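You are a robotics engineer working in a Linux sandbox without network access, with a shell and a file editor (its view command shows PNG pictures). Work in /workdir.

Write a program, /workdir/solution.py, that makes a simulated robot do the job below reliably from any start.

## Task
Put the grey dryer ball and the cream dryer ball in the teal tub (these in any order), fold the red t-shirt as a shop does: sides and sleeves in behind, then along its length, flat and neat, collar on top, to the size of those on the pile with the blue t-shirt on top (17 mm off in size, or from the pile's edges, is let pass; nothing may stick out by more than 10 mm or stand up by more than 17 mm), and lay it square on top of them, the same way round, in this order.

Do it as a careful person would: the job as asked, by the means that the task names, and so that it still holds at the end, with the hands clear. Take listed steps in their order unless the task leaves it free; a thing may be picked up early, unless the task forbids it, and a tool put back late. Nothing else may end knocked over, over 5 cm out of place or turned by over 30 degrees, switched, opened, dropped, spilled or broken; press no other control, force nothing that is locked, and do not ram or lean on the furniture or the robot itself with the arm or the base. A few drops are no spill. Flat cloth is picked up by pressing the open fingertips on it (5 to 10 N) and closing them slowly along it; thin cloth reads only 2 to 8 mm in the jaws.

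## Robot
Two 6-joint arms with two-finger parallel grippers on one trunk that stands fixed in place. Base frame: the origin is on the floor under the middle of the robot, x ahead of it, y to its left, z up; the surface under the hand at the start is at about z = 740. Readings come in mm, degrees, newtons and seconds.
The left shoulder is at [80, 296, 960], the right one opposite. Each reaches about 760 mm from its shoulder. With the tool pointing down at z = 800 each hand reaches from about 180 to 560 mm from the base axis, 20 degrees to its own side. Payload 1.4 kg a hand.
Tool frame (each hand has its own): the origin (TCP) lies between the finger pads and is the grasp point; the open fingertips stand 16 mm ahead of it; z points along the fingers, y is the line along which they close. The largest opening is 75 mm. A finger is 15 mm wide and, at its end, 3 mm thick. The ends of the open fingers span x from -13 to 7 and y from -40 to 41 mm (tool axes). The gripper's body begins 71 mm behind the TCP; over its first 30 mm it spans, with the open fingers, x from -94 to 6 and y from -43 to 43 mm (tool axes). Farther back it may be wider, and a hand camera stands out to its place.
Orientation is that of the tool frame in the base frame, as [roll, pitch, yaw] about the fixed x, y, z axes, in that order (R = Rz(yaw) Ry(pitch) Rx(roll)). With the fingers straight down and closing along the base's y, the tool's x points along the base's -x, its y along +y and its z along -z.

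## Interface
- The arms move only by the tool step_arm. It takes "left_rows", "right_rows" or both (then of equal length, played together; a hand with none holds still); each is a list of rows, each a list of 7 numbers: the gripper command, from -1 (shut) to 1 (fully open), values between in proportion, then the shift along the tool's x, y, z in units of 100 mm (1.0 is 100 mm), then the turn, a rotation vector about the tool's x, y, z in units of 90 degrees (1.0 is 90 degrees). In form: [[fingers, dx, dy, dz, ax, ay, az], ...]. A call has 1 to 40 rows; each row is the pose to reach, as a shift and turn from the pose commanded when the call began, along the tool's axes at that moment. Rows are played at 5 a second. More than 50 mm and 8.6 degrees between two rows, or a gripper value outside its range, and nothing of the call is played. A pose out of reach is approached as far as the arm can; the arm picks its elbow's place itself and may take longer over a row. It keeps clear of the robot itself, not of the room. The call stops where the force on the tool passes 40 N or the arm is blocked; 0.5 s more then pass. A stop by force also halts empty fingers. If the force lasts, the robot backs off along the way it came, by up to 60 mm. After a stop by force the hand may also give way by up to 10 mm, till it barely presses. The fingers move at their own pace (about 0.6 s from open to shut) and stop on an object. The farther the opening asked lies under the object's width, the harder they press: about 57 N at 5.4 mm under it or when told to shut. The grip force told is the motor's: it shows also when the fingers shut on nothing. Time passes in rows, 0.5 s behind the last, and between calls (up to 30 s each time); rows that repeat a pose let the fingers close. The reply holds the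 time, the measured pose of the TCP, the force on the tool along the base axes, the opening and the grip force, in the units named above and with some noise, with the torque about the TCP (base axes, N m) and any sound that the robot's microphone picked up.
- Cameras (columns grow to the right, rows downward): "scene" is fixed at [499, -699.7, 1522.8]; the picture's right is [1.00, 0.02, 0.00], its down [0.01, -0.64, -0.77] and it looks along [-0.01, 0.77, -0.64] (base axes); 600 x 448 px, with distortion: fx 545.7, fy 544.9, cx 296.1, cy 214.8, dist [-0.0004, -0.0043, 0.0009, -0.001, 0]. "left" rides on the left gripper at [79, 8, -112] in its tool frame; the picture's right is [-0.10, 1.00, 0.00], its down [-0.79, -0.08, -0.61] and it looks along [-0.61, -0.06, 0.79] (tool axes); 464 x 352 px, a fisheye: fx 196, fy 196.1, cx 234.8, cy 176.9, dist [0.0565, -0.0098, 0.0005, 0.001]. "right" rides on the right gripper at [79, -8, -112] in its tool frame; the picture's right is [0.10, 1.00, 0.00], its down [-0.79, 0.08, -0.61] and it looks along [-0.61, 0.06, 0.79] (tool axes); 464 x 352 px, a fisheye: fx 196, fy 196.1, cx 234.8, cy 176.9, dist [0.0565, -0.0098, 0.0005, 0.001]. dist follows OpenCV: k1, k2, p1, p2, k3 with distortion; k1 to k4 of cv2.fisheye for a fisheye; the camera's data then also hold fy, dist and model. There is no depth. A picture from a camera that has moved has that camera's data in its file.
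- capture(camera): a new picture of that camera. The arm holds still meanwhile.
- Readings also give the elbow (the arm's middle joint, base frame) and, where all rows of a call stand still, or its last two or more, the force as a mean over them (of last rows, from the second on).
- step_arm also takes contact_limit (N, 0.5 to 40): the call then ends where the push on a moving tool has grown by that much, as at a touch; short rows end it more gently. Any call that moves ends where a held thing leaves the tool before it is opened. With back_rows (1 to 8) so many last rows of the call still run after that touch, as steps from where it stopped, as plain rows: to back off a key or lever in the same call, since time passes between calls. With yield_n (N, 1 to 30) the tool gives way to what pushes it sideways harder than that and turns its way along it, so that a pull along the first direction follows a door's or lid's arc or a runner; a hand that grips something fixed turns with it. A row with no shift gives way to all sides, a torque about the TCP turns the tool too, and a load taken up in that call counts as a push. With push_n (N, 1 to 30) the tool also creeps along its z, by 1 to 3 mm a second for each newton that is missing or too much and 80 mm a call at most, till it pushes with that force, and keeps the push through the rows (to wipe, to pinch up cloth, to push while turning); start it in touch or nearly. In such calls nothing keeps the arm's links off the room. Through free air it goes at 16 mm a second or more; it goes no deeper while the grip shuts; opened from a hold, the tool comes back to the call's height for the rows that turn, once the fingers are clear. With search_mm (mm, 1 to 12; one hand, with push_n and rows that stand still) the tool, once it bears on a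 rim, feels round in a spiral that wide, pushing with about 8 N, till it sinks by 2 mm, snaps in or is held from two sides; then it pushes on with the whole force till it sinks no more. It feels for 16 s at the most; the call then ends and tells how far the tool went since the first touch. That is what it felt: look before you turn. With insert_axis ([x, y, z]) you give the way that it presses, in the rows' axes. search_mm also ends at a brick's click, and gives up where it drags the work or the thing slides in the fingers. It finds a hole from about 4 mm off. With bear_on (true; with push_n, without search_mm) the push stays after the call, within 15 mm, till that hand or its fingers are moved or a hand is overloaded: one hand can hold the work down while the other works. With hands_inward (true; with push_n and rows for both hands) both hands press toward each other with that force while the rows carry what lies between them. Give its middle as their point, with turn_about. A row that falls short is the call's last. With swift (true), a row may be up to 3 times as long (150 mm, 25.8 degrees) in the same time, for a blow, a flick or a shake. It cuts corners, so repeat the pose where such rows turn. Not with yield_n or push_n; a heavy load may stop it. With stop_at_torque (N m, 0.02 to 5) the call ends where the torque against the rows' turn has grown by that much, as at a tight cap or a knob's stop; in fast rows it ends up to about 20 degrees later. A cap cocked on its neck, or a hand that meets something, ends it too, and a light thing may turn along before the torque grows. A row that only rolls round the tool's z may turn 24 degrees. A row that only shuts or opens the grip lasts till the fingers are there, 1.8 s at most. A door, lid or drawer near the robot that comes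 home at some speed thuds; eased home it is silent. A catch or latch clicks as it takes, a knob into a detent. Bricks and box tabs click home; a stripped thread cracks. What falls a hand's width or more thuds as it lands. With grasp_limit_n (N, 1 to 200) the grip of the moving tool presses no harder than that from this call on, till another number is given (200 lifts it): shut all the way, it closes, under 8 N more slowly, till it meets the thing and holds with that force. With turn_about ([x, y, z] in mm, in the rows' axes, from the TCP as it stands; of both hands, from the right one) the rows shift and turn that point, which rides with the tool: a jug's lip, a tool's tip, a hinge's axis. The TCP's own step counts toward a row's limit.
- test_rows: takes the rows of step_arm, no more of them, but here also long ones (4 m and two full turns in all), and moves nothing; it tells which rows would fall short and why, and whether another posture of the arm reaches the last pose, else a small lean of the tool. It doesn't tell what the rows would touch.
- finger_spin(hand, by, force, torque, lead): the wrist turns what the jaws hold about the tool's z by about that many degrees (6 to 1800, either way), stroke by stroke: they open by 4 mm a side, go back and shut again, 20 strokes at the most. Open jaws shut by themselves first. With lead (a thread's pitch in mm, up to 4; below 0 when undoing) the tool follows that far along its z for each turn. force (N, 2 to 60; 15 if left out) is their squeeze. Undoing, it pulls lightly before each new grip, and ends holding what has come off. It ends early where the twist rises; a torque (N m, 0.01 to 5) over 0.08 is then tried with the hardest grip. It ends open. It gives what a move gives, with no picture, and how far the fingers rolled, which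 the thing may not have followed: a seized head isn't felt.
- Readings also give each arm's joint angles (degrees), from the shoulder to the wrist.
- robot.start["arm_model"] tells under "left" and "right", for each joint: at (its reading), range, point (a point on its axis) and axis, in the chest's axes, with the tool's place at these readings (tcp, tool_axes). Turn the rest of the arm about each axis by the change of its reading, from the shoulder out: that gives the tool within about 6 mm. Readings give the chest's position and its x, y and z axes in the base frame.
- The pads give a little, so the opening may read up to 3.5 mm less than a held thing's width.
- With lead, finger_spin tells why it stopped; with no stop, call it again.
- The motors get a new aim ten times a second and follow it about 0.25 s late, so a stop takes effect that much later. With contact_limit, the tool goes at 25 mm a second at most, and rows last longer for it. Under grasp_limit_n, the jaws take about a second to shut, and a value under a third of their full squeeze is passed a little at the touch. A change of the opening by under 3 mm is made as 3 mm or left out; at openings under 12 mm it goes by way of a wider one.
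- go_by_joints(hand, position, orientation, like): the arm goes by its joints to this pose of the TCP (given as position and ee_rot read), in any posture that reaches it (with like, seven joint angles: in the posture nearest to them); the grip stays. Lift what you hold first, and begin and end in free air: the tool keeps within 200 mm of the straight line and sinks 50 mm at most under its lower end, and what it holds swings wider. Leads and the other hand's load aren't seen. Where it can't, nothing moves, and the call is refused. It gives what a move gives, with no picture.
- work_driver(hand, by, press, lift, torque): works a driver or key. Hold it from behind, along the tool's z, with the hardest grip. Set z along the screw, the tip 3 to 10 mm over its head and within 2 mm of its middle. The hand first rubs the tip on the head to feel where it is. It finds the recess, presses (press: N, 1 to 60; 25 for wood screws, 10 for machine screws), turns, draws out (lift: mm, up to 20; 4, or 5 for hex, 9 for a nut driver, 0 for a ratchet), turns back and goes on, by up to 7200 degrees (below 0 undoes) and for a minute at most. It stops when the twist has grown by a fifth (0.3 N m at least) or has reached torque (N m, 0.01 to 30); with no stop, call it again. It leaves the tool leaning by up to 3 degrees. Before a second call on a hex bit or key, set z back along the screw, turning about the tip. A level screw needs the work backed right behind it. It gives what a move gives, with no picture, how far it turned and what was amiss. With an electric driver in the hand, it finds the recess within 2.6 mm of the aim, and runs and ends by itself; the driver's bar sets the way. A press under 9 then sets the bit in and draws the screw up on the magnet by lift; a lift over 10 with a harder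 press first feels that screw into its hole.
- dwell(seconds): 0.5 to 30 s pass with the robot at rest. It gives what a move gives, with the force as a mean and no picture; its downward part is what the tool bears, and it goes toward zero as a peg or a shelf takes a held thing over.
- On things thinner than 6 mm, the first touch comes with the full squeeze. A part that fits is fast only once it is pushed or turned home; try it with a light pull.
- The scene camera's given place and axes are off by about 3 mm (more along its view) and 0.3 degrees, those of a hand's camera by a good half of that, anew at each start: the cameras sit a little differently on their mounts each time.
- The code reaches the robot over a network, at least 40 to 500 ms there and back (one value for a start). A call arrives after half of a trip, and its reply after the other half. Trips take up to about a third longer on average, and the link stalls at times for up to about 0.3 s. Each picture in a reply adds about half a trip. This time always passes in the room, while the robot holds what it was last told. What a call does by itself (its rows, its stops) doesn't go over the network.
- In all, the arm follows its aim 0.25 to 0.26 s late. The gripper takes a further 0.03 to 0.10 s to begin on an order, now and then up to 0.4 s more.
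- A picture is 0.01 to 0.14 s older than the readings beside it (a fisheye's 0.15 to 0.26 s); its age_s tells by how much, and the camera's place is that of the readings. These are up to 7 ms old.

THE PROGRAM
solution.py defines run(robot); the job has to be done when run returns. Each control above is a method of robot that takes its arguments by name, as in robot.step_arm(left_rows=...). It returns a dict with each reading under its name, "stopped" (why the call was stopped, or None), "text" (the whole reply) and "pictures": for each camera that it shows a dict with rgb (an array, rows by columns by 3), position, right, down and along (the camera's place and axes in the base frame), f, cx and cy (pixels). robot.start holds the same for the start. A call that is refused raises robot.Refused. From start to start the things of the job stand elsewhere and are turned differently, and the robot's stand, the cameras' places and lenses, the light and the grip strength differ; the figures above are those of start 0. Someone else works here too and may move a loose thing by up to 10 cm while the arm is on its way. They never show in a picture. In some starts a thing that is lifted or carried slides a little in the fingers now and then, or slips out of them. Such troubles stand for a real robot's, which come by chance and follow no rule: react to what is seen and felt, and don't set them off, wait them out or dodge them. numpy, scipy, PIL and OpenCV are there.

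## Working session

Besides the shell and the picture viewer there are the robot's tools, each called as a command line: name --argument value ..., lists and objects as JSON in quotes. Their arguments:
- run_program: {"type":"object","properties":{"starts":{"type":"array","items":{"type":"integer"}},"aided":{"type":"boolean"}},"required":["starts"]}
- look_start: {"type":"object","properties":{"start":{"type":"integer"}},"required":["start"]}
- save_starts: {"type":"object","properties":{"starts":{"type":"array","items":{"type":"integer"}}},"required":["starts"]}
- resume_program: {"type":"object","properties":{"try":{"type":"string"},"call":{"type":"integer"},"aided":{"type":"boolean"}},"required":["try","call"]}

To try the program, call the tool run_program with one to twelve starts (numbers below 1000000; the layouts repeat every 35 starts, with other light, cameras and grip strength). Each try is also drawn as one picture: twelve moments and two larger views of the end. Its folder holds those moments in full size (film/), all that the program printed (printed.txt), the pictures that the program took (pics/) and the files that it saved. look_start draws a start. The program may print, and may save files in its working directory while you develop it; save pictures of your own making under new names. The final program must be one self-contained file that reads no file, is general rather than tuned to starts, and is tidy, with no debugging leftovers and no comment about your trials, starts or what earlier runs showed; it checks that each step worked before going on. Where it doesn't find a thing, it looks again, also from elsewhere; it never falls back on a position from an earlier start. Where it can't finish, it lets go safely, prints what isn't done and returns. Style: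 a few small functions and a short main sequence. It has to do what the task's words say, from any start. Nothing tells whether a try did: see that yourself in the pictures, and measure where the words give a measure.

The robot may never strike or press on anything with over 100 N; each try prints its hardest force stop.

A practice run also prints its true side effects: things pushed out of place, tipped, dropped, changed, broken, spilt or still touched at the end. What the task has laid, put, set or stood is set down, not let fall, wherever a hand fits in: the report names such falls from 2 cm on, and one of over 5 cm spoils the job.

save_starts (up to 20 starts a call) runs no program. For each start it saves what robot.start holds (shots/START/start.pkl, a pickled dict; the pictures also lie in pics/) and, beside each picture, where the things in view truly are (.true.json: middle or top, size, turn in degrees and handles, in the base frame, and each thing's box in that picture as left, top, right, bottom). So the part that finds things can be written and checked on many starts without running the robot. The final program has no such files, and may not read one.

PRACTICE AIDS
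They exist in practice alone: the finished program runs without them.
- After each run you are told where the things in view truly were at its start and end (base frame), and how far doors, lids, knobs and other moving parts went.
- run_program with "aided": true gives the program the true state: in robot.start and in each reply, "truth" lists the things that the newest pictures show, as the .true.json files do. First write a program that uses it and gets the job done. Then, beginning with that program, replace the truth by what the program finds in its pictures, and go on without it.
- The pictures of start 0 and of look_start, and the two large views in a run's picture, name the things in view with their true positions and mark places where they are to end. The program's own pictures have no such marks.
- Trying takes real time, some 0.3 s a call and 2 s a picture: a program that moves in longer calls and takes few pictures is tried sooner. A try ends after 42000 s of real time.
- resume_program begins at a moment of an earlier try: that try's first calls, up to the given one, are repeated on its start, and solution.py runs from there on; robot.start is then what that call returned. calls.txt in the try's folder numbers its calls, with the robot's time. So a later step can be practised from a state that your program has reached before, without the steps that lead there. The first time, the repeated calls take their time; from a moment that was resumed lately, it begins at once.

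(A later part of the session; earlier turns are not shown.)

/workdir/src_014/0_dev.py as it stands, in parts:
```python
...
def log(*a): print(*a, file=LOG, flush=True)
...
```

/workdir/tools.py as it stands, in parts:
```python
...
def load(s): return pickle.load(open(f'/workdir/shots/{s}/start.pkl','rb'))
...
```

View /workdir/v/a.png

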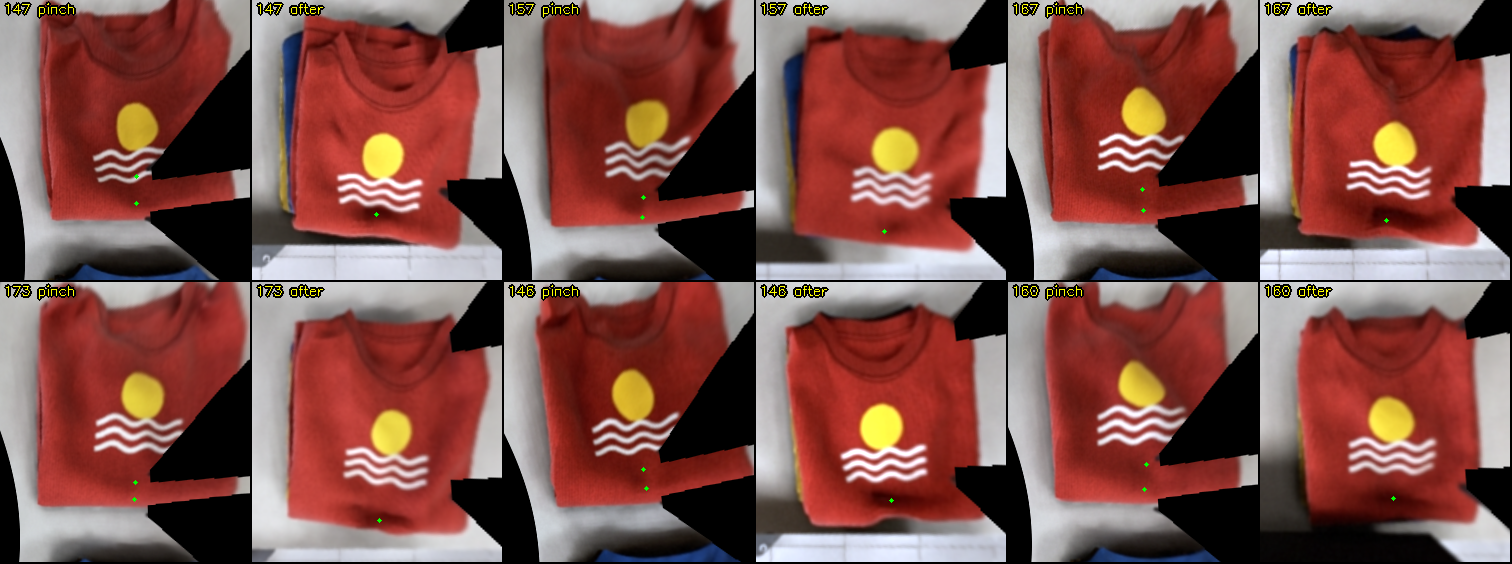

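```bash
cd /workdir; cat > tmp/m2.py <<'E'
import sys, re, glob, collections
T = collections.defaultdict(list)
for run in sys.argv[1:]:
  for f in sorted(glob.glob(f'/workdir/runs/{run}_start*/log.txt')):
    s = f.split('start')[1].split('/')[0]; st=''; tilt={}; last={}
    for l in open(f):
        if l.startswith('=='): st = l[3:].split('[')[0].strip()
        m = re.match(r'  local (\w+) .* tilt \[([^\]]*)\]', l)
        if m: tilt[m.group(1)[0]] = round(sum(float(v)**2 for v in m.group(2).split())**.5)
        m = re.search(r'pinch/play (\w) at \[([^\]]*)\] err \[([^\]]*)\].* w (\S+)', l)
        if m and float(m.group(4)) < 15:
            h = m.group(1); p = [float(v) for v in m.group(2).split()]
            role = st.split()[0] + (' near' if p[0] < 400 else ' far') * st.startswith('side')
            T[role, h, tilt.get(h)].append(f"{m.group(4)}")
for k in sorted(T): print(k, ' '.join(sorted(T[k], key=float)))
E
python tmp/m2.py 013 014
```

```text
('draw', 'r', 0) 2.0 2.0 2.9 3.5 3.6 3.8 3.8 4.0 4.0 4.1 4.2 4.2 4.8 5.1 5.8 5.8 7.0 7.2 7.5 7.6 7.9 8.0 9.0
('flip', 'l', 0) 2.9 2.9 3.0 3.0 4.2 5.1 5.9 5.9 6.2
('flip', 'r', 0) 2.1 4.2 4.2 4.4 4.7 4.8 5.1 6.4 7.0
('length', 'l', 0) 0.0 1.4 1.6 1.8 1.8 2.2 2.2 2.2 2.3 2.4 2.5 2.5 2.5 2.6 2.6 2.7 2.7 2.8 2.9 3.0 3.2 3.3 3.7
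('length', 'l', 3) 0.0
('length', 'l', 6) 1.6
('length', 'r', 0) 1.4 1.6 1.8 2.0 2.0 2.1 2.1 2.2 2.2 2.2 2.3 2.4 2.6 2.7 2.9 3.1 3.1 3.1 3.9 3.9 4.0 4.0 4.8
('side far', 'l', 0) 1.9
('side far', 'l', 2) 1.6 1.8 1.8 1.9 1.9 2.0 2.0 2.0 2.0 2.0 2.0 2.0 2.0 2.0 2.0 2.0 2.0 2.1 2.2 2.4 2.6 3.9
('side far', 'r', 0) 1.9
('side far', 'r', 2) 0.0 1.3 1.8 1.8 1.9 1.9 2.0 2.0 2.0 2.0 2.0 2.0 2.0 2.0 2.1 2.1 2.2 2.2 2.5 2.5 2.5 2.6 2.6
('side far', 'r', 5) 0.0
('side far', 'r', 8) 0.0
('side far', 'r', 11) 0.0
('side near', 'l', 0) 1.9
('side near', 'l', 2) 1.3 1.7 1.8 1.8 2.0 2.0 2.0 2.0 2.0 2.0 2.0 2.1 2.1 2.1 2.1 2.1 2.1 2.2 2.2 2.2 2.2 2.2 2.3
('side near', 'r', 0) 2.2
('side near', 'r', 2) 0.4 2.0 2.1 2.1 2.2 2.2 2.2 2.2 2.2 2.2 2.2 2.3 2.3 2.4 2.6 2.7 2.7 2.7 2.9 3.5 3.6 3.8
('side near', 'r', 5) 1.6
```

```bash
cd /workdir; cat > tmp/m3.py <<'E'
import sys, glob, pickle, numpy as np
for run in sys.argv[1:]:
  for d in sorted(glob.glob(f'/workdir/runs/{run}_start*')):
    first={}; out=[]
    for f in sorted(glob.glob(d+'/p[0-9]*.pkl')):
        p=pickle.load(open(f,'rb'))
        for k,t in p['truth'].items():
            c=np.array(t['centre'])
            if k in first and np.linalg.norm(c-first[k])>8 and (k!='red t-shirt' or p['stage'] in('calibrate','pile','balls')):
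                if not ('ball' in k and (p['tag'] in ('put_in_tub','locate','stow_balls'))): out.append(f"{k.split()[0]}@{f[-7:-4]}:{p['tag']}{(c-first[k]).astype(int).tolist()}")
                first[k]=c
            first.setdefault(k,c)
    n=sum('take_ball' in l and 'pic' in l for l in open(d+'/log.txt'))
    print(d[-13:], n, *out)
E
python tmp/m3.py 012 013 014; grep -l "left the tool" runs/*/log.txt
```

```text
/012_start103 3 cream@031:take_ball[-160, 360, 3]
/012_start104 3 cream@026:take_ball[-183, 264, 3]
s/012_start70 3 cream@031:take_ball[-295, 242, 3]
s/012_start71 3 cream@027:take_ball[-147, 368, 3]
s/012_start76 3 cream@031:take_ball[-158, 310, 3]
s/012_start77 3 cream@031:take_ball[-161, 332, 3]
s/012_start84 3 cream@031:take_ball[-237, 382, 3]
s/012_start87 3 cream@031:take_ball[-195, 317, 3]
s/012_start90 4 cream@028:take_ball[-57, 393, 3]
s/012_start92 3 cream@031:take_ball[-185, 338, 3]
s/012_start97 3 cream@031:take_ball[-198, 482, 3]
s/012_start99 3 cream@026:take_ball[-130, 349, 3]
/013_start105 3 cream@031:take_ball[-285, 244, 3]
/013_start106 3 cream@031:take_ball[-145, 368, 3]
/013_start111 3 cream@031:take_ball[-155, 311, 3]
/013_start119 3 cream@031:take_ball[-239, 385, 3]
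/013_start122 3 cream@026:take_ball[-194, 316, 3]
/013_start125 3 cream@032:take_ball[-55, 390, 3]
/013_start127 3 cream@031:take_ball[-185, 341, 3]
/013_start132 3 cream@031:take_ball[-206, 475, 4] folded@058:measure_packet[-38, 2, 0]
/013_start134 3 cream@031:take_ball[-127, 343, 3]
/013_start138 3 cream@026:take_ball[-156, 365, 4]
/013_start139 4 cream@035:take_ball[-179, 268, 3] folded@062:measure_packet[-10, 0, 0]
s/013_start77 3 cream@031:take_ball[-160, 330, 3]
/014_start140 4 cream@026:take_ball[-265, 265, 3]
/014_start141 3 cream@031:take_ball[-150, 370, 3] red@032:put_in_tub[7, 9, 1]
/014_start146 3 cream@031:take_ball[-160, 309, 3]
/014_start147 3 cream@031:take_ball[-160, 332, 3]
/014_start154 3 cream@031:take_ball[-239, 385, 3] folded@056:measure_packet[-33, -2, 0]
/014_start157 4 cream@032:take_ball[-182, 316, 3]
/014_start160 4 cream@027:take_ball[-60, 394, 4] folded@053:measure_packet[-10, 0, 0]
/014_start162 3 cream@026:take_ball[-188, 338, 3]
/014_start167 4 cream@026:take_ball[-188, 480, 3]
/014_start169 3 cream@032:take_ball[-133, 345, 3]
/014_start173 3 cream@031:take_ball[-158, 362, 3]
/014_start174 3 cream@031:take_ball[-180, 263, 3]
runs/007_start21/log.txt
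runs/010_start0/log.txt
runs/014_start154/log.txt
```

```bash
cd /workdir; ls; ls src runs; wc -l src/*.py; cat build.sh
```

```text
build.sh
calan.py
calan2.py
calfit.pkl
dev
fr.py
kin.py
log.txt
outline.py
pics
runs
shots
solution.py
src
src_010
src_011
src_012
src_013
src_014
start0
tmp
tools.py
v
runs:
003_start32
004_start10
004_start16
004_start28
005_start10
005_start28
006_start22
006_start25
006_start26
006_start6
006_start9
007_start21
007_start22
007_start27
007_start30
007_start34
007_start7
008_start7
009_start7
010_start0
010_start1
010_start14
010_start17
010_start20
010_start22
010_start27
010_start29
010_start33
010_start34
010_start6
010_start7
011_start35
011_start36
011_start41
011_start42
011_start49
011_start52
011_start55
011_start57
011_start62
011_start64
011_start68
011_start69
012_start103
012_start104
012_start70
012_start71
012_start76
012_start77
012_start84
012_start87
012_start90
012_start92
012_start97
012_start99
013_start105
013_start106
013_start111
013_start119
013_start122
013_start125
013_start127
013_start132
013_start134
013_start138
013_start139
013_start77
014_start140
014_start141
014_start146
014_start147
014_start154
014_start157
014_start160
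014_start162
014_start167
014_start169
014_start173
014_start174

src:
0_dev.py
a_geo.py
b_see.py
c_arm.py
d_cal.py
e_ball.py
f_fold.py
x1.py
x2.py
   28 src/0_dev.py
  133 src/a_geo.py
  200 src/b_see.py
  189 src/c_arm.py
  129 src/d_cal.py
  119 src/e_ball.py
  237 src/f_fold.py
   77 src/x1.py
   72 src/x2.py
 1184 total
#!/bin/sh
cd /workdir/src && cat 0_dev.py a_geo.py b_see.py c_arm.py d_cal.py e_ball.py f_fold.py "$@" > ../solution.py
```

```bash
cd /workdir; cat src/0_dev.py src/a_geo.py src/b_see.py
```

```text
import time, pickle, sys
import numpy as np
np.set_printoptions(precision=1, suppress=True, linewidth=200)
LOG = open("log.txt", "w")
T0 = time.time()
STATE = dict(n=0, truth={}, tag="", clock=0)
def log(*a): print(*a, file=LOG, flush=True)
def trace(rig, reply, paths):
    STATE["clock"] = reply["clock"]
    tag = "/".join(sys._getframe(i).f_code.co_name for i in (3, 2))
    extra = [l[:220] for l in reply["text"].split("\n") if not l.startswith(("clock", "left_", "right_", "chest", "stops so")) and "joints allow" not in l]
    if extra: log("  TEXT", tag, extra)
    for h in paths:
        a = rig.arm[h]; p, R = a.pose(a.q, a.fix)
        log(f"[{reply['clock']:.1f}|{time.time()-T0:.0f}] {tag} {h[0]} at {p} err {p - a.aim[0]} rot {angles(R @ a.aim[1].T)} F {a.force} w {a.width}")
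def keep(rig, camera, picture, reply):
    STATE["n"] += 1
    STATE["truth"].update({t["name"]: t for t in reply.get("truth") or [] if "top" not in t})
    tag = sys._getframe(2).f_code.co_name
    if tag == "look_down": tag = sys._getframe(3).f_code.co_name
    log("  pic", STATE["n"], camera, tag, STATE["tag"])
    pickle.dump(dict(picture, rgb=np.clip(picture["rgb"] * 160, 0, 255).astype(np.uint8), camera=camera, tag=tag, stage=STATE["tag"], truth=dict(STATE["truth"])), open(f"p{STATE['n']:03d}.pkl", "wb"))
def stage(tag):
    STATE["tag"] = tag; log("==", tag, f"[{STATE['clock']:.1f}|{time.time()-T0:.0f}]")
def report(rig, look=True):
    if look: rig.look("scene")
    t = STATE["truth"].get("red t-shirt", {})
    log("TRUTH", STATE["tag"], {k: v for k, v in t.items() if k not in ("name", "box")})
import cv2
import numpy as np
from scipy.optimize import least_squares
from scipy.spatial import cKDTree
from scipy.spatial.transform import Rotation

SIDE = {"left": 1, "right": -1}
HAND = {1: "left", -1: "right"}
TABLE = 740.0
UP = np.array([0.0, 0.0, 1.0])
TIP = np.array([-3.0, 0.0, 16.0])        # middle of the fingertips in the tool frame
WRIST = np.array([44.0, 0.0, 166.3])     # the TCP seen from the wrist, in tool axes
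CAMERA = np.array([90.0, 0.0, -138.0])   # a hand's camera seen from the fingertips, in tool axes
BALL = 25.5                              # radius of a dryer ball


class Trouble(Exception):
    """A step cannot be finished."""


# ---------------------------------------------------------------- geometry

def turn(axis, degrees):
    c, s = np.cos(np.radians(degrees)), np.sin(np.radians(degrees))
    return np.array({"x": [[1, 0, 0], [0, c, -s], [0, s, c]],
                     "y": [[c, 0, s], [0, 1, 0], [-s, 0, c]],
                     "z": [[c, -s, 0], [s, c, 0], [0, 0, 1]]}[axis])


def rotvec(v):
    return Rotation.from_rotvec(v, degrees=True).as_matrix()


def angles(R):
    return Rotation.from_matrix(R).as_rotvec(degrees=True)


def unit(v):
    return v / (np.linalg.norm(v, axis=-1, keepdims=True) + 1e-9)


def heading(degrees):
    return turn("z", degrees)[:, 0]


def point(xy, z):
    xy = np.asarray(xy, float)[..., :2]
    return np.concatenate([xy, np.full(xy.shape[:-1] + (1,), z)], -1)


def place(frame, uw, z=TABLE):
    """Base coordinates of points given along and across a frame (x, y, yaw) on the table."""
    return point(np.asarray(uw, float) @ turn("z", frame[2])[:2, :2].T + frame[:2], z)


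def local(frame, xy):
    return (np.asarray(xy, float)[..., :2] - frame[:2]) @ turn("z", frame[2])[:2, :2]


def shifted(frame, u=0.0, w=0.0, yaw=0.0):
    return np.array([*place(frame, [u, w])[:2], frame[2] + yaw])


def gap(p, frame, size):
    """How far points lie outside an oblong; below zero inside it."""
    beyond = abs(local(frame, p)) - np.array(size) / 2
    return np.linalg.norm(np.maximum(beyond, 0), axis=-1) + np.minimum(beyond.max(-1), 0)


def attitude(yaw=0.0, lean=0.0, toward=None):
    """Fingers down with the camera behind as seen along yaw, then leant to point toward a bearing."""
    toward = yaw if toward is None else toward
    return turn("z", toward) @ turn("y", -lean) @ turn("z", yaw - toward) @ np.diag([-1.0, 1.0, -1.0])


def bearing(hand, p):
    return np.degrees(np.arctan2(p[1] - 300 * SIDE[hand], p[0] - 60))


def radius(hand, p):
    return np.hypot(p[0] - 60, p[1] - 300 * SIDE[hand])


def chain(hand, q):
    """Fingertip place and attitude at these joint angles, and a point on and the direction of each joint's axis."""
    base = np.array([60.0, 300 * SIDE[hand], 960.0])
    R1 = turn("z", q[0])
    R2 = R1 @ turn("y", q[1])
    R3 = R2 @ turn("y", q[2] - 90)
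    R4 = R3 @ turn("y", q[3])
    R = R4 @ turn("z", q[4]) @ turn("y", 90) @ turn("z", q[5])
    shoulder = base + R1 @ [20, 0, 0]
    elbow = shoulder + R2 @ [0, 0, 264]
    fore = elbow + R3 @ [245, 0, 60]
    wrist = fore + R4 @ [74, 0, 0]
    return (wrist + R @ (WRIST + TIP), R, np.array([base, shoulder, elbow, fore, wrist, wrist]),
            np.array([UP, R1[:, 1], R1[:, 1], R1[:, 1], R4[:, 2], R[:, 2]]))


def solve(hand, tip, R):
    """The joint angles for a fingertip pose."""
    d = np.asarray(tip, float) - R @ (WRIST + TIP) - [60, 300 * SIDE[hand], 960]
    pan = np.degrees(np.arctan2(d[1], d[0]))
    M = turn("z", -pan) @ R
    dip = np.arctan2(-M[2, 2], M[0, 2])
    a, b = np.hypot(d[0], d[1]) - 20 - 74 * np.cos(dip), d[2] + 74 * np.sin(dip)
    bend = np.arccos(np.clip((a * a + b * b - 264 ** 2 - 252.24 ** 2) / (2 * 264 * 252.24), -1, 1))
    lift = np.degrees(np.arctan2(a, b) - np.arctan2(252.24 * np.sin(bend), 264 + 252.24 * np.cos(bend)))
    elbow = np.degrees(bend) + 13.76
    back = np.array([-np.sin(dip), 0, -np.cos(dip)])
    return np.array([pan, lift, elbow, np.degrees(dip) - lift - elbow + 90, np.degrees(np.arcsin(M[1, 2])),
                     np.degrees(np.arctan2(-M[:, 1] @ back, M[:, 0] @ back))])


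def between(a, b, t):
    return a[0] + (b[0] - a[0]) * t, a[1] @ rotvec(angles(a[1].T @ b[1]) * t)


def glide(start, tip=None, R=None, opening=None, step=40.0):
    """Even steps (fingertip place, attitude, opening) from one state of a hand to another."""
    end = (start[0] if tip is None else np.asarray(tip, float), start[1] if R is None else R,
           start[2] if opening is None else opening)
    way, turning = np.linalg.norm(end[0] - start[0]), np.linalg.norm(angles(start[1].T @ end[1]))
    n = int(max(way / step, turning / 7.5, (way + 0.28 * turning) / 47)) + 1
    return [(*between(start, end, t), start[2] + (end[2] - start[2]) * t) for t in np.arange(1, n + 1) / n]


def swing(hand, start, tip, R, opening=None):
    """Like glide, but with the joints turning evenly."""
    q0, q1 = solve(hand, *start[:2]), solve(hand, tip, R)
    n = int(max(abs(q1 - q0).max() / 6, np.linalg.norm(tip - start[0]) / 40)) + 1
    return [(*chain(hand, q0 + (q1 - q0) * t)[:2], start[2] if opening is None else opening) for t in np.arange(1, n + 1) / n]


# ---------------------------------------------------------------- pictures

# Outlines of a finger and of the gripper's body in a hand's picture, in pixels from the fingertip.
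FINGER = np.array([[6, -6], [-6, -6], [-54, 40], [-92, 86], [-70, 125], [16, 125]])
PALM = np.array([[-118, 88], [118, 88], [118, 150], [70, 220], [-70, 220], [-118, 150]])


def project(picture, points):
    x, y, z = np.moveaxis((np.asarray(points, float) - picture["position"]) @ picture["axes"].T, -1, 0)
    k = picture["dist"]
    if picture["model"] == "fisheye":
        r = np.hypot(x, y) + 1e-9
        t = np.arctan2(r, z)
        s = t * (1 + t * t * (k[0] + t * t * (k[1] + t * t * (k[2] + t * t * k[3])))) / r
        u, v = x * s, y * s
    else:
        x, y = x / z, y / z
        r2 = x * x + y * y
        s = 1 + r2 * (k[0] + r2 * (k[1] + r2 * k[4]))
        u = x * s + 2 * k[2] * x * y + k[3] * (r2 + 2 * x * x)
        v = y * s + 2 * k[3] * x * y + k[2] * (r2 + 2 * y * y)
    return np.stack([picture["cx"] + picture["f"] * u, picture["cy"] + picture["fy"] * v], -1)


def sample(picture, points):
    """The colours at a two-dimensional array of points; black outside the picture."""
    return cv2.remap(picture["rgb"], project(picture, points).astype(np.float32), None, cv2.INTER_LINEAR)


def lattice(centre, reach, step, z):
    ticks = np.arange(-reach, reach + step / 2, step)
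    return point(np.stack(np.meshgrid(centre[0] + ticks, centre[1] + ticks, indexing="ij"), -1), z)


def develop(raw):
    """A picture with its colours scaled so that the bare table is white."""
    picture = dict(raw, position=np.array(raw["position"], float),
                   axes=np.array([raw["right"], raw["down"], raw["along"]], float),
                   rgb=cv2.GaussianBlur(raw["rgb"].astype(np.float32), (0, 0), 0.6))
    seen = sample(picture, lattice((520, 0), 600, 12, TABLE)[25:75]).reshape(-1, 3)
    pale = seen[(seen.min(1) > 0.5 * seen.max(1)) & (seen.max(1) > 50) & (seen.max(1) < 250)]
    white = np.median(pale[pale.sum(1) >= np.percentile(pale.sum(1), 30)], 0) if len(pale) > 20 else np.full(3, 170)
    picture["rgb"] /= white.astype(np.float32)
    return picture


def hide_gripper(picture, tip, R, width, with_ball):
    """Paint a hand's own fingers, and a ball between them, black in its camera's picture."""
    scale = picture["f"] / 196
    middle, left, right = project(picture, [tip + R[:, 1] * width * s / 2 for s in (0, -1, 1)])
    shapes = [left + FINGER * scale, right + FINGER * [-scale, scale], middle + PALM * scale]
    for shape in shapes:
        cv2.fillPoly(picture["rgb"], [shape.astype(np.int32)], 0)
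    if with_ball:
        cv2.circle(picture["rgb"], tuple(int(v) for v in project(picture, tip - R[:, 2] * 9)), int(46 * scale), 0, -1)


def tint(rgb, name):
    """Above zero where the colour is the named one; "pale" is grey, cream or white."""
    r, g, b = np.moveaxis(rgb, -1, 0)

    def over(x, y):
        return (x - y) / (x + y + 0.06)

    if name == "red":
        return np.minimum(over(r, g) - 0.27, 0.45 - over(g, b))
    if name == "blue":
        return np.minimum(over(b, r) - 0.25, over(b, g) - 0.11)
    if name == "teal":
        return np.minimum(over(g, r) - 0.25, 0.11 - over(b, g))
    if name == "yellow":
        return np.minimum(over(g, b) - 0.3, 0.3 - over(r, g))
    return np.minimum.reduce([0.15 - abs(over(r, g)), 0.22 - abs(over(g, b)), g - 0.13])


def border(picture, colour, centre, reach, z):
    """Points (x, y) and outward normals on the visible border of a coloured thing that lies at height z."""
    step = max(1.0, reach / 220)
    grid = lattice(centre, reach, step, z)
    rgb = sample(picture, grid)
    mask = (tint(rgb, colour) > 0).astype(np.uint8)
    loops = [c for c in cv2.findContours(mask, cv2.RETR_EXTERNAL, cv2.CHAIN_APPROX_NONE)[0]
             if cv2.contourArea(c) * step ** 2 > 600]
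    if not loops:
        return np.zeros((0, 4))
    cells = np.vstack(loops)[:, 0, ::-1]
    filled = cv2.GaussianBlur(cv2.drawContours(mask * 0, loops, -1, 1, -1).astype(np.float32), (0, 0), 2.5 / step)
    normals = -unit(np.stack(np.gradient(filled), -1)[tuple(cells.T)])
    beyond = np.round(cells + normals * 6 / step).astype(int)
    clear = ((beyond >= 0) & (beyond < len(grid))).all(1)
    clear[clear] = rgb[tuple(beyond[clear].T)].max(1) > 0.17
    return np.hstack([grid[tuple(cells.T)][:, :2] + normals * step / 2, normals])[clear]


def rim(polygon):
    """Points and outward normals along a clockwise polygon."""
    sides = [(a, b, int(np.linalg.norm(b - a) / 2) + 1) for a, b in zip(polygon, np.roll(polygon, -1, 0))]
    return np.array([[*(a + (b - a) * (i + 0.5) / n), *unit(np.array([a[1] - b[1], b[0] - a[0]]))]
                     for a, b, n in sides for i in range(n)])


def pair(edge, model, frame, gate):
    """Which border points lie near the model's rim, and the rim points that they belong to."""
    seen = np.hstack([local(frame, edge), local([0, 0, frame[2]], edge[:, 2:]) * gate * 0.7])
    distance, nearest = cKDTree(model * [1, 1, gate * 0.7, gate * 0.7]).query(seen)
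    return distance < gate, model[nearest[distance < gate]]


def fit(edge, polygon, frame, gates=(60, 40, 25, 14, 8), stiff=0.01):
    """The frame at which a polygon lies best on a border, and how many of its millimetres are then borne out."""
    model, frame = rim(polygon), np.array(frame, float)
    if len(edge) < 15:
        return frame, 0
    for gate in gates:
        near, partners = pair(edge, model, frame, gate)
        if near.sum() < 15:
            return frame, 0
        start = frame

        def misfit(f):
            gaps = ((local(f, edge[near]) - partners[:, :2]) * partners[:, 2:]).sum(1)
            return np.r_[gaps, (f - start) * [0.3, 0.3, 0.3 + stiff * len(gaps)]]

        frame = least_squares(misfit, frame, loss="soft_l1", f_scale=gate / 6, max_nfev=6).x
    return frame, 2 * len(np.unique(partners, axis=0))


def roundness(picture, centres, margin):
    """From 0 to 1: how well a dryer ball at each of the centres explains the picture."""
    along = centres - picture["position"]
    across = unit(np.cross(along, [1.0, 0.01, 0.0]))
    size = BALL / np.sqrt(1 - BALL ** 2 / (along ** 2).sum(1))[:, None, None]
    phase = np.radians(np.arange(0, 360, 15))[:, None]

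    def ring(scale, ahead=0.0):
        spokes = np.cos(phase + ahead) * across[:, None] + np.sin(phase + ahead) * np.cross(unit(along), across)[:, None]
        return sample(picture, centres[:, None] + spokes * size * scale)

    def contrast(a, b):
        ratio = np.log((a + 0.06) / (b + 0.06))
        return ((ratio - 0.7 * ratio.mean(-1, keepdims=True)) ** 2).sum(-1)

    outer = ring(1 + margin)
    radial, sideways = contrast(ring(1 - margin), outer), contrast(ring(1, -margin), ring(1, margin))
    filled = (tint(np.hstack([ring(0.35), ring(0.7)]), "pale") > 0).mean(1)
    return filled * ((outer.max(-1) > 0.02) * (radial - sideways) / (radial + sideways + 0.001)).mean(1)


def find_ball(picture, centre, reach, admit, least=0.58):
    """The centre of a dryer ball within reach of a place and where admit allows it, or None."""
    def scores(centre, reach, step, margin):
        grid = lattice(centre, reach, step, TABLE + BALL)
        centres = grid[(tint(sample(picture, grid), "pale") > 0) & (abs(grid[..., 0] - 500) < 310) & admit(grid)]
        parts = [roundness(picture, centres[i:i + 8000], margin) for i in range(0, len(centres), 8000)]
        return centres, np.concatenate(parts + [[]])

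    centres, coarse = scores(centre, reach, 5, 0.18)
    ball = None
    for _ in range(6):
        if not len(centres):
            break
        p, best = centres[coarse.argmax()], coarse.max()
        others = np.linalg.norm(centres - p, axis=1) > 25
        centres, coarse = centres[others], coarse[others]
        for finer in ((6, 1.5, 0.12), (1.5, 0.5, 0.08)):
            near, fine = scores(p, *finer)
            p, best = near[fine.argmax()], max(best, fine.max())
        if best > least:
            ball, least = p, best
    log("  ball", ball, round(least, 2))  # dev
    return ball


def oblong(length, width):
    return np.array([[-1, -1], [-1, 1], [1, 1], [1, -1]]) * [length / 2, width / 2]


def find_shape(picture, colour, polygon, z, centre, reach):
    """The frame of a thing of this colour and outline, or None."""
    edge = border(picture, colour, centre, reach, z)
    if len(edge) < 40:
        return None
    starts = [[*np.percentile(edge[:, :2], [5, 95], axis=0).mean(0), yaw] for yaw in (0, 45, 90, -45)]
    frame, support = max((fit(edge, polygon, start) for start in starts + [centre] * (len(centre) == 3)), key=lambda f: f[1])
    log("  shape", colour, frame, support)  # dev
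    return frame if support > 0.55 * len(rim(polygon)) else None


def find_packet(picture, frame, z):
    """The folded shirt's frame (at the middle of its fold, pointing to the open end) and its size; or None."""
    edge = border(picture, "red", place(frame, [110, 0]), 260, z)
    if len(edge) < 200:
        return None
    v = np.array([*np.percentile(edge[:, :2], [5, 95], axis=0).mean(0), frame[2], 215, 188])
    for scale in (20, 4):
        v = least_squares(lambda v: gap(edge, v[:3], v[3:]), v, loss="soft_l1", f_scale=scale, max_nfev=30).x
    frame = shifted(v[:3], -v[3] / 2)
    log("  packet", frame, v[3:], "tips", np.percentile(local(frame, edge), [0.3, 99.7], axis=0).T.ravel())  # dev
    return frame, v[3:]
```

```bash
cd /workdir; cat src/c_arm.py
```

```text
# ---------------------------------------------------------------- arms

STIFFNESS = np.array([80, 80, 80, 10, 10, 10.0])    # of the joints, N m per radian
FRICTION = np.array([0.1, 0.5, 0.33, 0.3, 0, 0.3])  # degrees by which each joint trails its order
PARK = {hand: (np.array([270.0, 450 * side, 960]), attitude(25 * side)) for hand, side in SIDE.items()}


def sag(q):
    return np.array([0, 0, 0, 0.8 * np.cos(np.radians(q[1] + q[2] + q[3] - 90)), 0, 0])


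class Arm:
    """One arm's readings and its calibration: joint offsets, a shift, and its camera's shift and turn."""

    def __init__(self, hand, reply):
        self.hand, self.fix, self.slack, self.opening = hand, np.zeros(15), np.zeros(6), 75.0
        self.read(reply)
        self.settle()
        self.astray = False

    def read(self, reply):
        R = Rotation.from_euler("xyz", reply[self.hand + "_ee_rot"], degrees=True).as_matrix()
        self.reading = np.array(reply[self.hand + "_position"]) + R @ TIP, R
        self.q, self.width = solve(self.hand, *self.reading), reply[self.hand + "_width"]
        self.force = np.array(reply[self.hand + "_wrist_force"])  # dev

    def settle(self):
        """Take the place where the arm stands as its order and aim."""
        self.order, self.aim = chain(self.hand, self.q + FRICTION * self.slack)[:2], self.pose(self.q, self.fix)

    def pose(self, q, fix):
        tip, R = chain(self.hand, q + fix[:6] + sag(q))[:2]
        return tip + fix[6:9], R

    def tip(self):
        return self.pose(self.q, self.fix)[0]

    def motors(self, tip, R):
        q = solve(self.hand, tip - self.fix[6:9], R) - self.fix[:6]
        return q - sag(q)

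    def leeway(self, tip, R):
        """Degrees to the nearest end of a joint's safe range; below zero beyond it."""
        q = self.motors(tip, R)
        return min(q[2] - 35, 172 - q[2], 85 - abs(q[3]), 85 - abs(q[4]), 115 - abs(q[5]))

    def reaches(self, tip, R, spare=0):
        return self.leeway(tip, R) >= spare

    def clears_trunk(self, tip, R):
        """Whether the camera stays off the trunk's plate while the fingertips press down."""
        tip, R = chain(self.hand, self.motors(tip - 20 * UP, R))[:2]
        x, _, z = tip + R @ CAMERA
        return np.hypot(max(x - 156, 0), max(z - 855, 0)) > 34

    def reaching(self, p, yaw=None, toward=None, least=0, spare=4):
        """The most upright attitude in which the fingertips reach a point, leant by least where the trunk allows."""
        leans = [*range(least, 58, 2), *range(least - 2, -1, -2)]
        choices = [attitude(bearing(self.hand, p) if yaw is None else yaw, lean, toward) for lean in leans]
        return max(choices, key=lambda R: min(self.leeway(p, R), spare) - 20 * (not self.clears_trunk(p, R)))

    def reachable(self, p, R):
        """A pose near to the given one, at its height, that is clear of the trunk and within the joints' ranges."""
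        p = np.array([max(p[0], min(270, p[0] + p[2] - 790)), p[1], p[2]])
        for _ in range(60):
            if self.motors(p, R)[2] < 48:
                p = p - 6 * heading(bearing(self.hand, p))
        limit = np.array([180, 180, 180, 80, 80, 108])
        return self.pose(np.clip(self.motors(p, R), -limit, limit), self.fix)

    def camera(self, picture, fix):
        """A picture of this hand's camera with the camera's calibrated place."""
        (tip, R), (tip0, R0) = self.pose(picture["q"], fix), chain(self.hand, picture["q"])[:2]
        return dict(picture, position=tip + R @ (R0.T @ (picture["position"] - tip0) + fix[9:12]),
                    axes=picture["axes"] @ (R @ rotvec(fix[12:15]) @ R0.T).T)

    def orders(self, path):
        """What to order so that the fingertips follow a path and push with the forces that it names."""
        last, orders = self.motors(*self.aim), [(*self.order, self.opening)]
        for tip, R, opening, *force in path:
            q = self.motors(tip, R)
            if not self.reaches(tip, R, -5): log("  OUT OF RANGE", self.hand, tip, q)  # dev
            self.slack, last = np.clip(self.slack + (q - last) / 0.3, -1, 1), q
            if force:
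                tip, _, points, axes = chain(self.hand, q)
                q = q + np.degrees(np.cross(axes, tip - points) @ force[0] / 1000 / STIFFNESS)
            orders.append((*chain(self.hand, q + FRICTION * self.slack)[:2], opening))
        return orders

    def rows(self, orders):
        p0, R0 = self.order
        return [[float(np.clip(opening / 37.5 - 1, -1, 1)), *map(float, R0.T @ (p - R @ TIP - p0 + R0 @ TIP) / 100),
                 *map(float, angles(R0.T @ R) / 90)] for p, R, opening in orders]


def row_count(a, b):
    return int(max(np.linalg.norm(b[0] - b[1] @ TIP - a[0] + a[1] @ TIP) / 49.5,
                   np.linalg.norm(angles(a[1].T @ b[1])) / 8.3)) + 1


class Rig:
    """Both arms, moved along paths of (fingertip place, attitude, opening[, force])."""

    def __init__(self, robot):
        self.robot = robot
        self.arm = {hand: Arm(hand, robot.start) for hand in SIDE}

    def at(self, hand):
        return (*self.arm[hand].aim, self.arm[hand].opening)

    def play(self, paths, **options):
        """Play the hands' paths together; False if that was stopped or fell short."""
        n = max(map(len, paths.values()))
        coarse = {hand: self.arm[hand].orders(path + path[-1:] * (n - len(path))) for hand, path in paths.items()}
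        parts = [max(row_count(v[i], v[i + 1]) for v in coarse.values()) for i in range(n)]
        fine = {hand: [(*between(v[i], v[i + 1], (k + 1) / parts[i]), v[i + 1][2]) for i in range(n) for k in range(parts[i])]
                for hand, v in coarse.items()}
        for i in range(0, sum(parts), 40):
            reply = self.robot.step_arm(**{hand + "_rows": self.arm[hand].rows(v[i:i + 40]) for hand, v in fine.items()}, **options)
            for arm in self.arm.values():
                arm.read(reply)
            for hand, v in fine.items():
                *self.arm[hand].order, self.arm[hand].opening = v[i:i + 40][-1]
                self.arm[hand].aim = paths[hand][-1][:2]
            trace(self, reply, paths)  # dev
            if reply["stopped"] or "short by" in reply["text"]:
                for hand in paths:
                    self.arm[hand].settle()
                    self.arm[hand].astray = True
                return False
        return True

    def go(self, hand, tip=None, R=None, opening=None, step=40.0, **options):
        return self.play({hand: glide(self.at(hand), tip, R, opening, step)}, **options)

    def travel(self, hand, tip, R, opening=None, height=835):
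        """Bring a hand to a pose in free air by a way above all that stands on the table."""
        arm = self.arm[hand]
        for _ in range(3):
            path = [self.at(hand)]
            if np.linalg.norm((tip - path[0][0])[:2]) > 40 or np.linalg.norm(angles(R.T @ path[0][1])) > 40:
                if path[0][0][2] < height - 10:
                    path += glide(path[-1], *arm.reachable(point(path[0][0], height), path[0][1]))
                path += swing(hand, path[-1], *arm.reachable(point(tip, max(tip[2], height)), R), opening)
            arrived = self.play({hand: path[1:] + glide(path[-1], tip, R, opening)})
            if arrived and not arm.astray:
                return True
            if arrived:     # after a stop the order is only known again once the arm rests in free air
                arm.settle()
                arm.astray = False
        return False

    def park(self, *hands):
        for hand in hands:
            if np.linalg.norm(self.at(hand)[0] - PARK[hand][0]) > 20:
                self.travel(hand, *PARK[hand])

    def gather(self, goals, opening):
        """Bring hands to their poses one after the other."""
        self.park(*list(goals)[1:])
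        for hand, (tip, R) in goals.items():
            self.travel(hand, tip, R, opening)

    def look(self, camera, calibrated=True):
        reply = self.robot.capture(camera=camera)
        picture = develop(reply["pictures"][camera])
        if camera in SIDE:
            arm = self.arm[camera]
            picture["q"] = arm.q
            picture["whole"] = np.clip(picture["rgb"] * 160, 0, 255).astype(np.uint8)  # dev
            hide_gripper(picture, *arm.reading, arm.width, arm.width > arm.opening + 30)
            if calibrated:
                picture = arm.camera(picture, arm.fix)
        keep(self, camera, picture, reply)  # dev
        return picture

    def look_down(self, centre, hand=None, yaw=None, z=930):
        """A picture from above a place, taken by the nearer hand."""
        hand = hand or nearer(centre)
        self.park(HAND[-SIDE[hand]])
        self.travel(hand, *self.arm[hand].reachable(point(centre, z), attitude(bearing(hand, centre) if yaw is None else yaw)), 75)
        return self.look(hand)


def nearer(p):
    return "left" if p[1] > 0 else "right"
```

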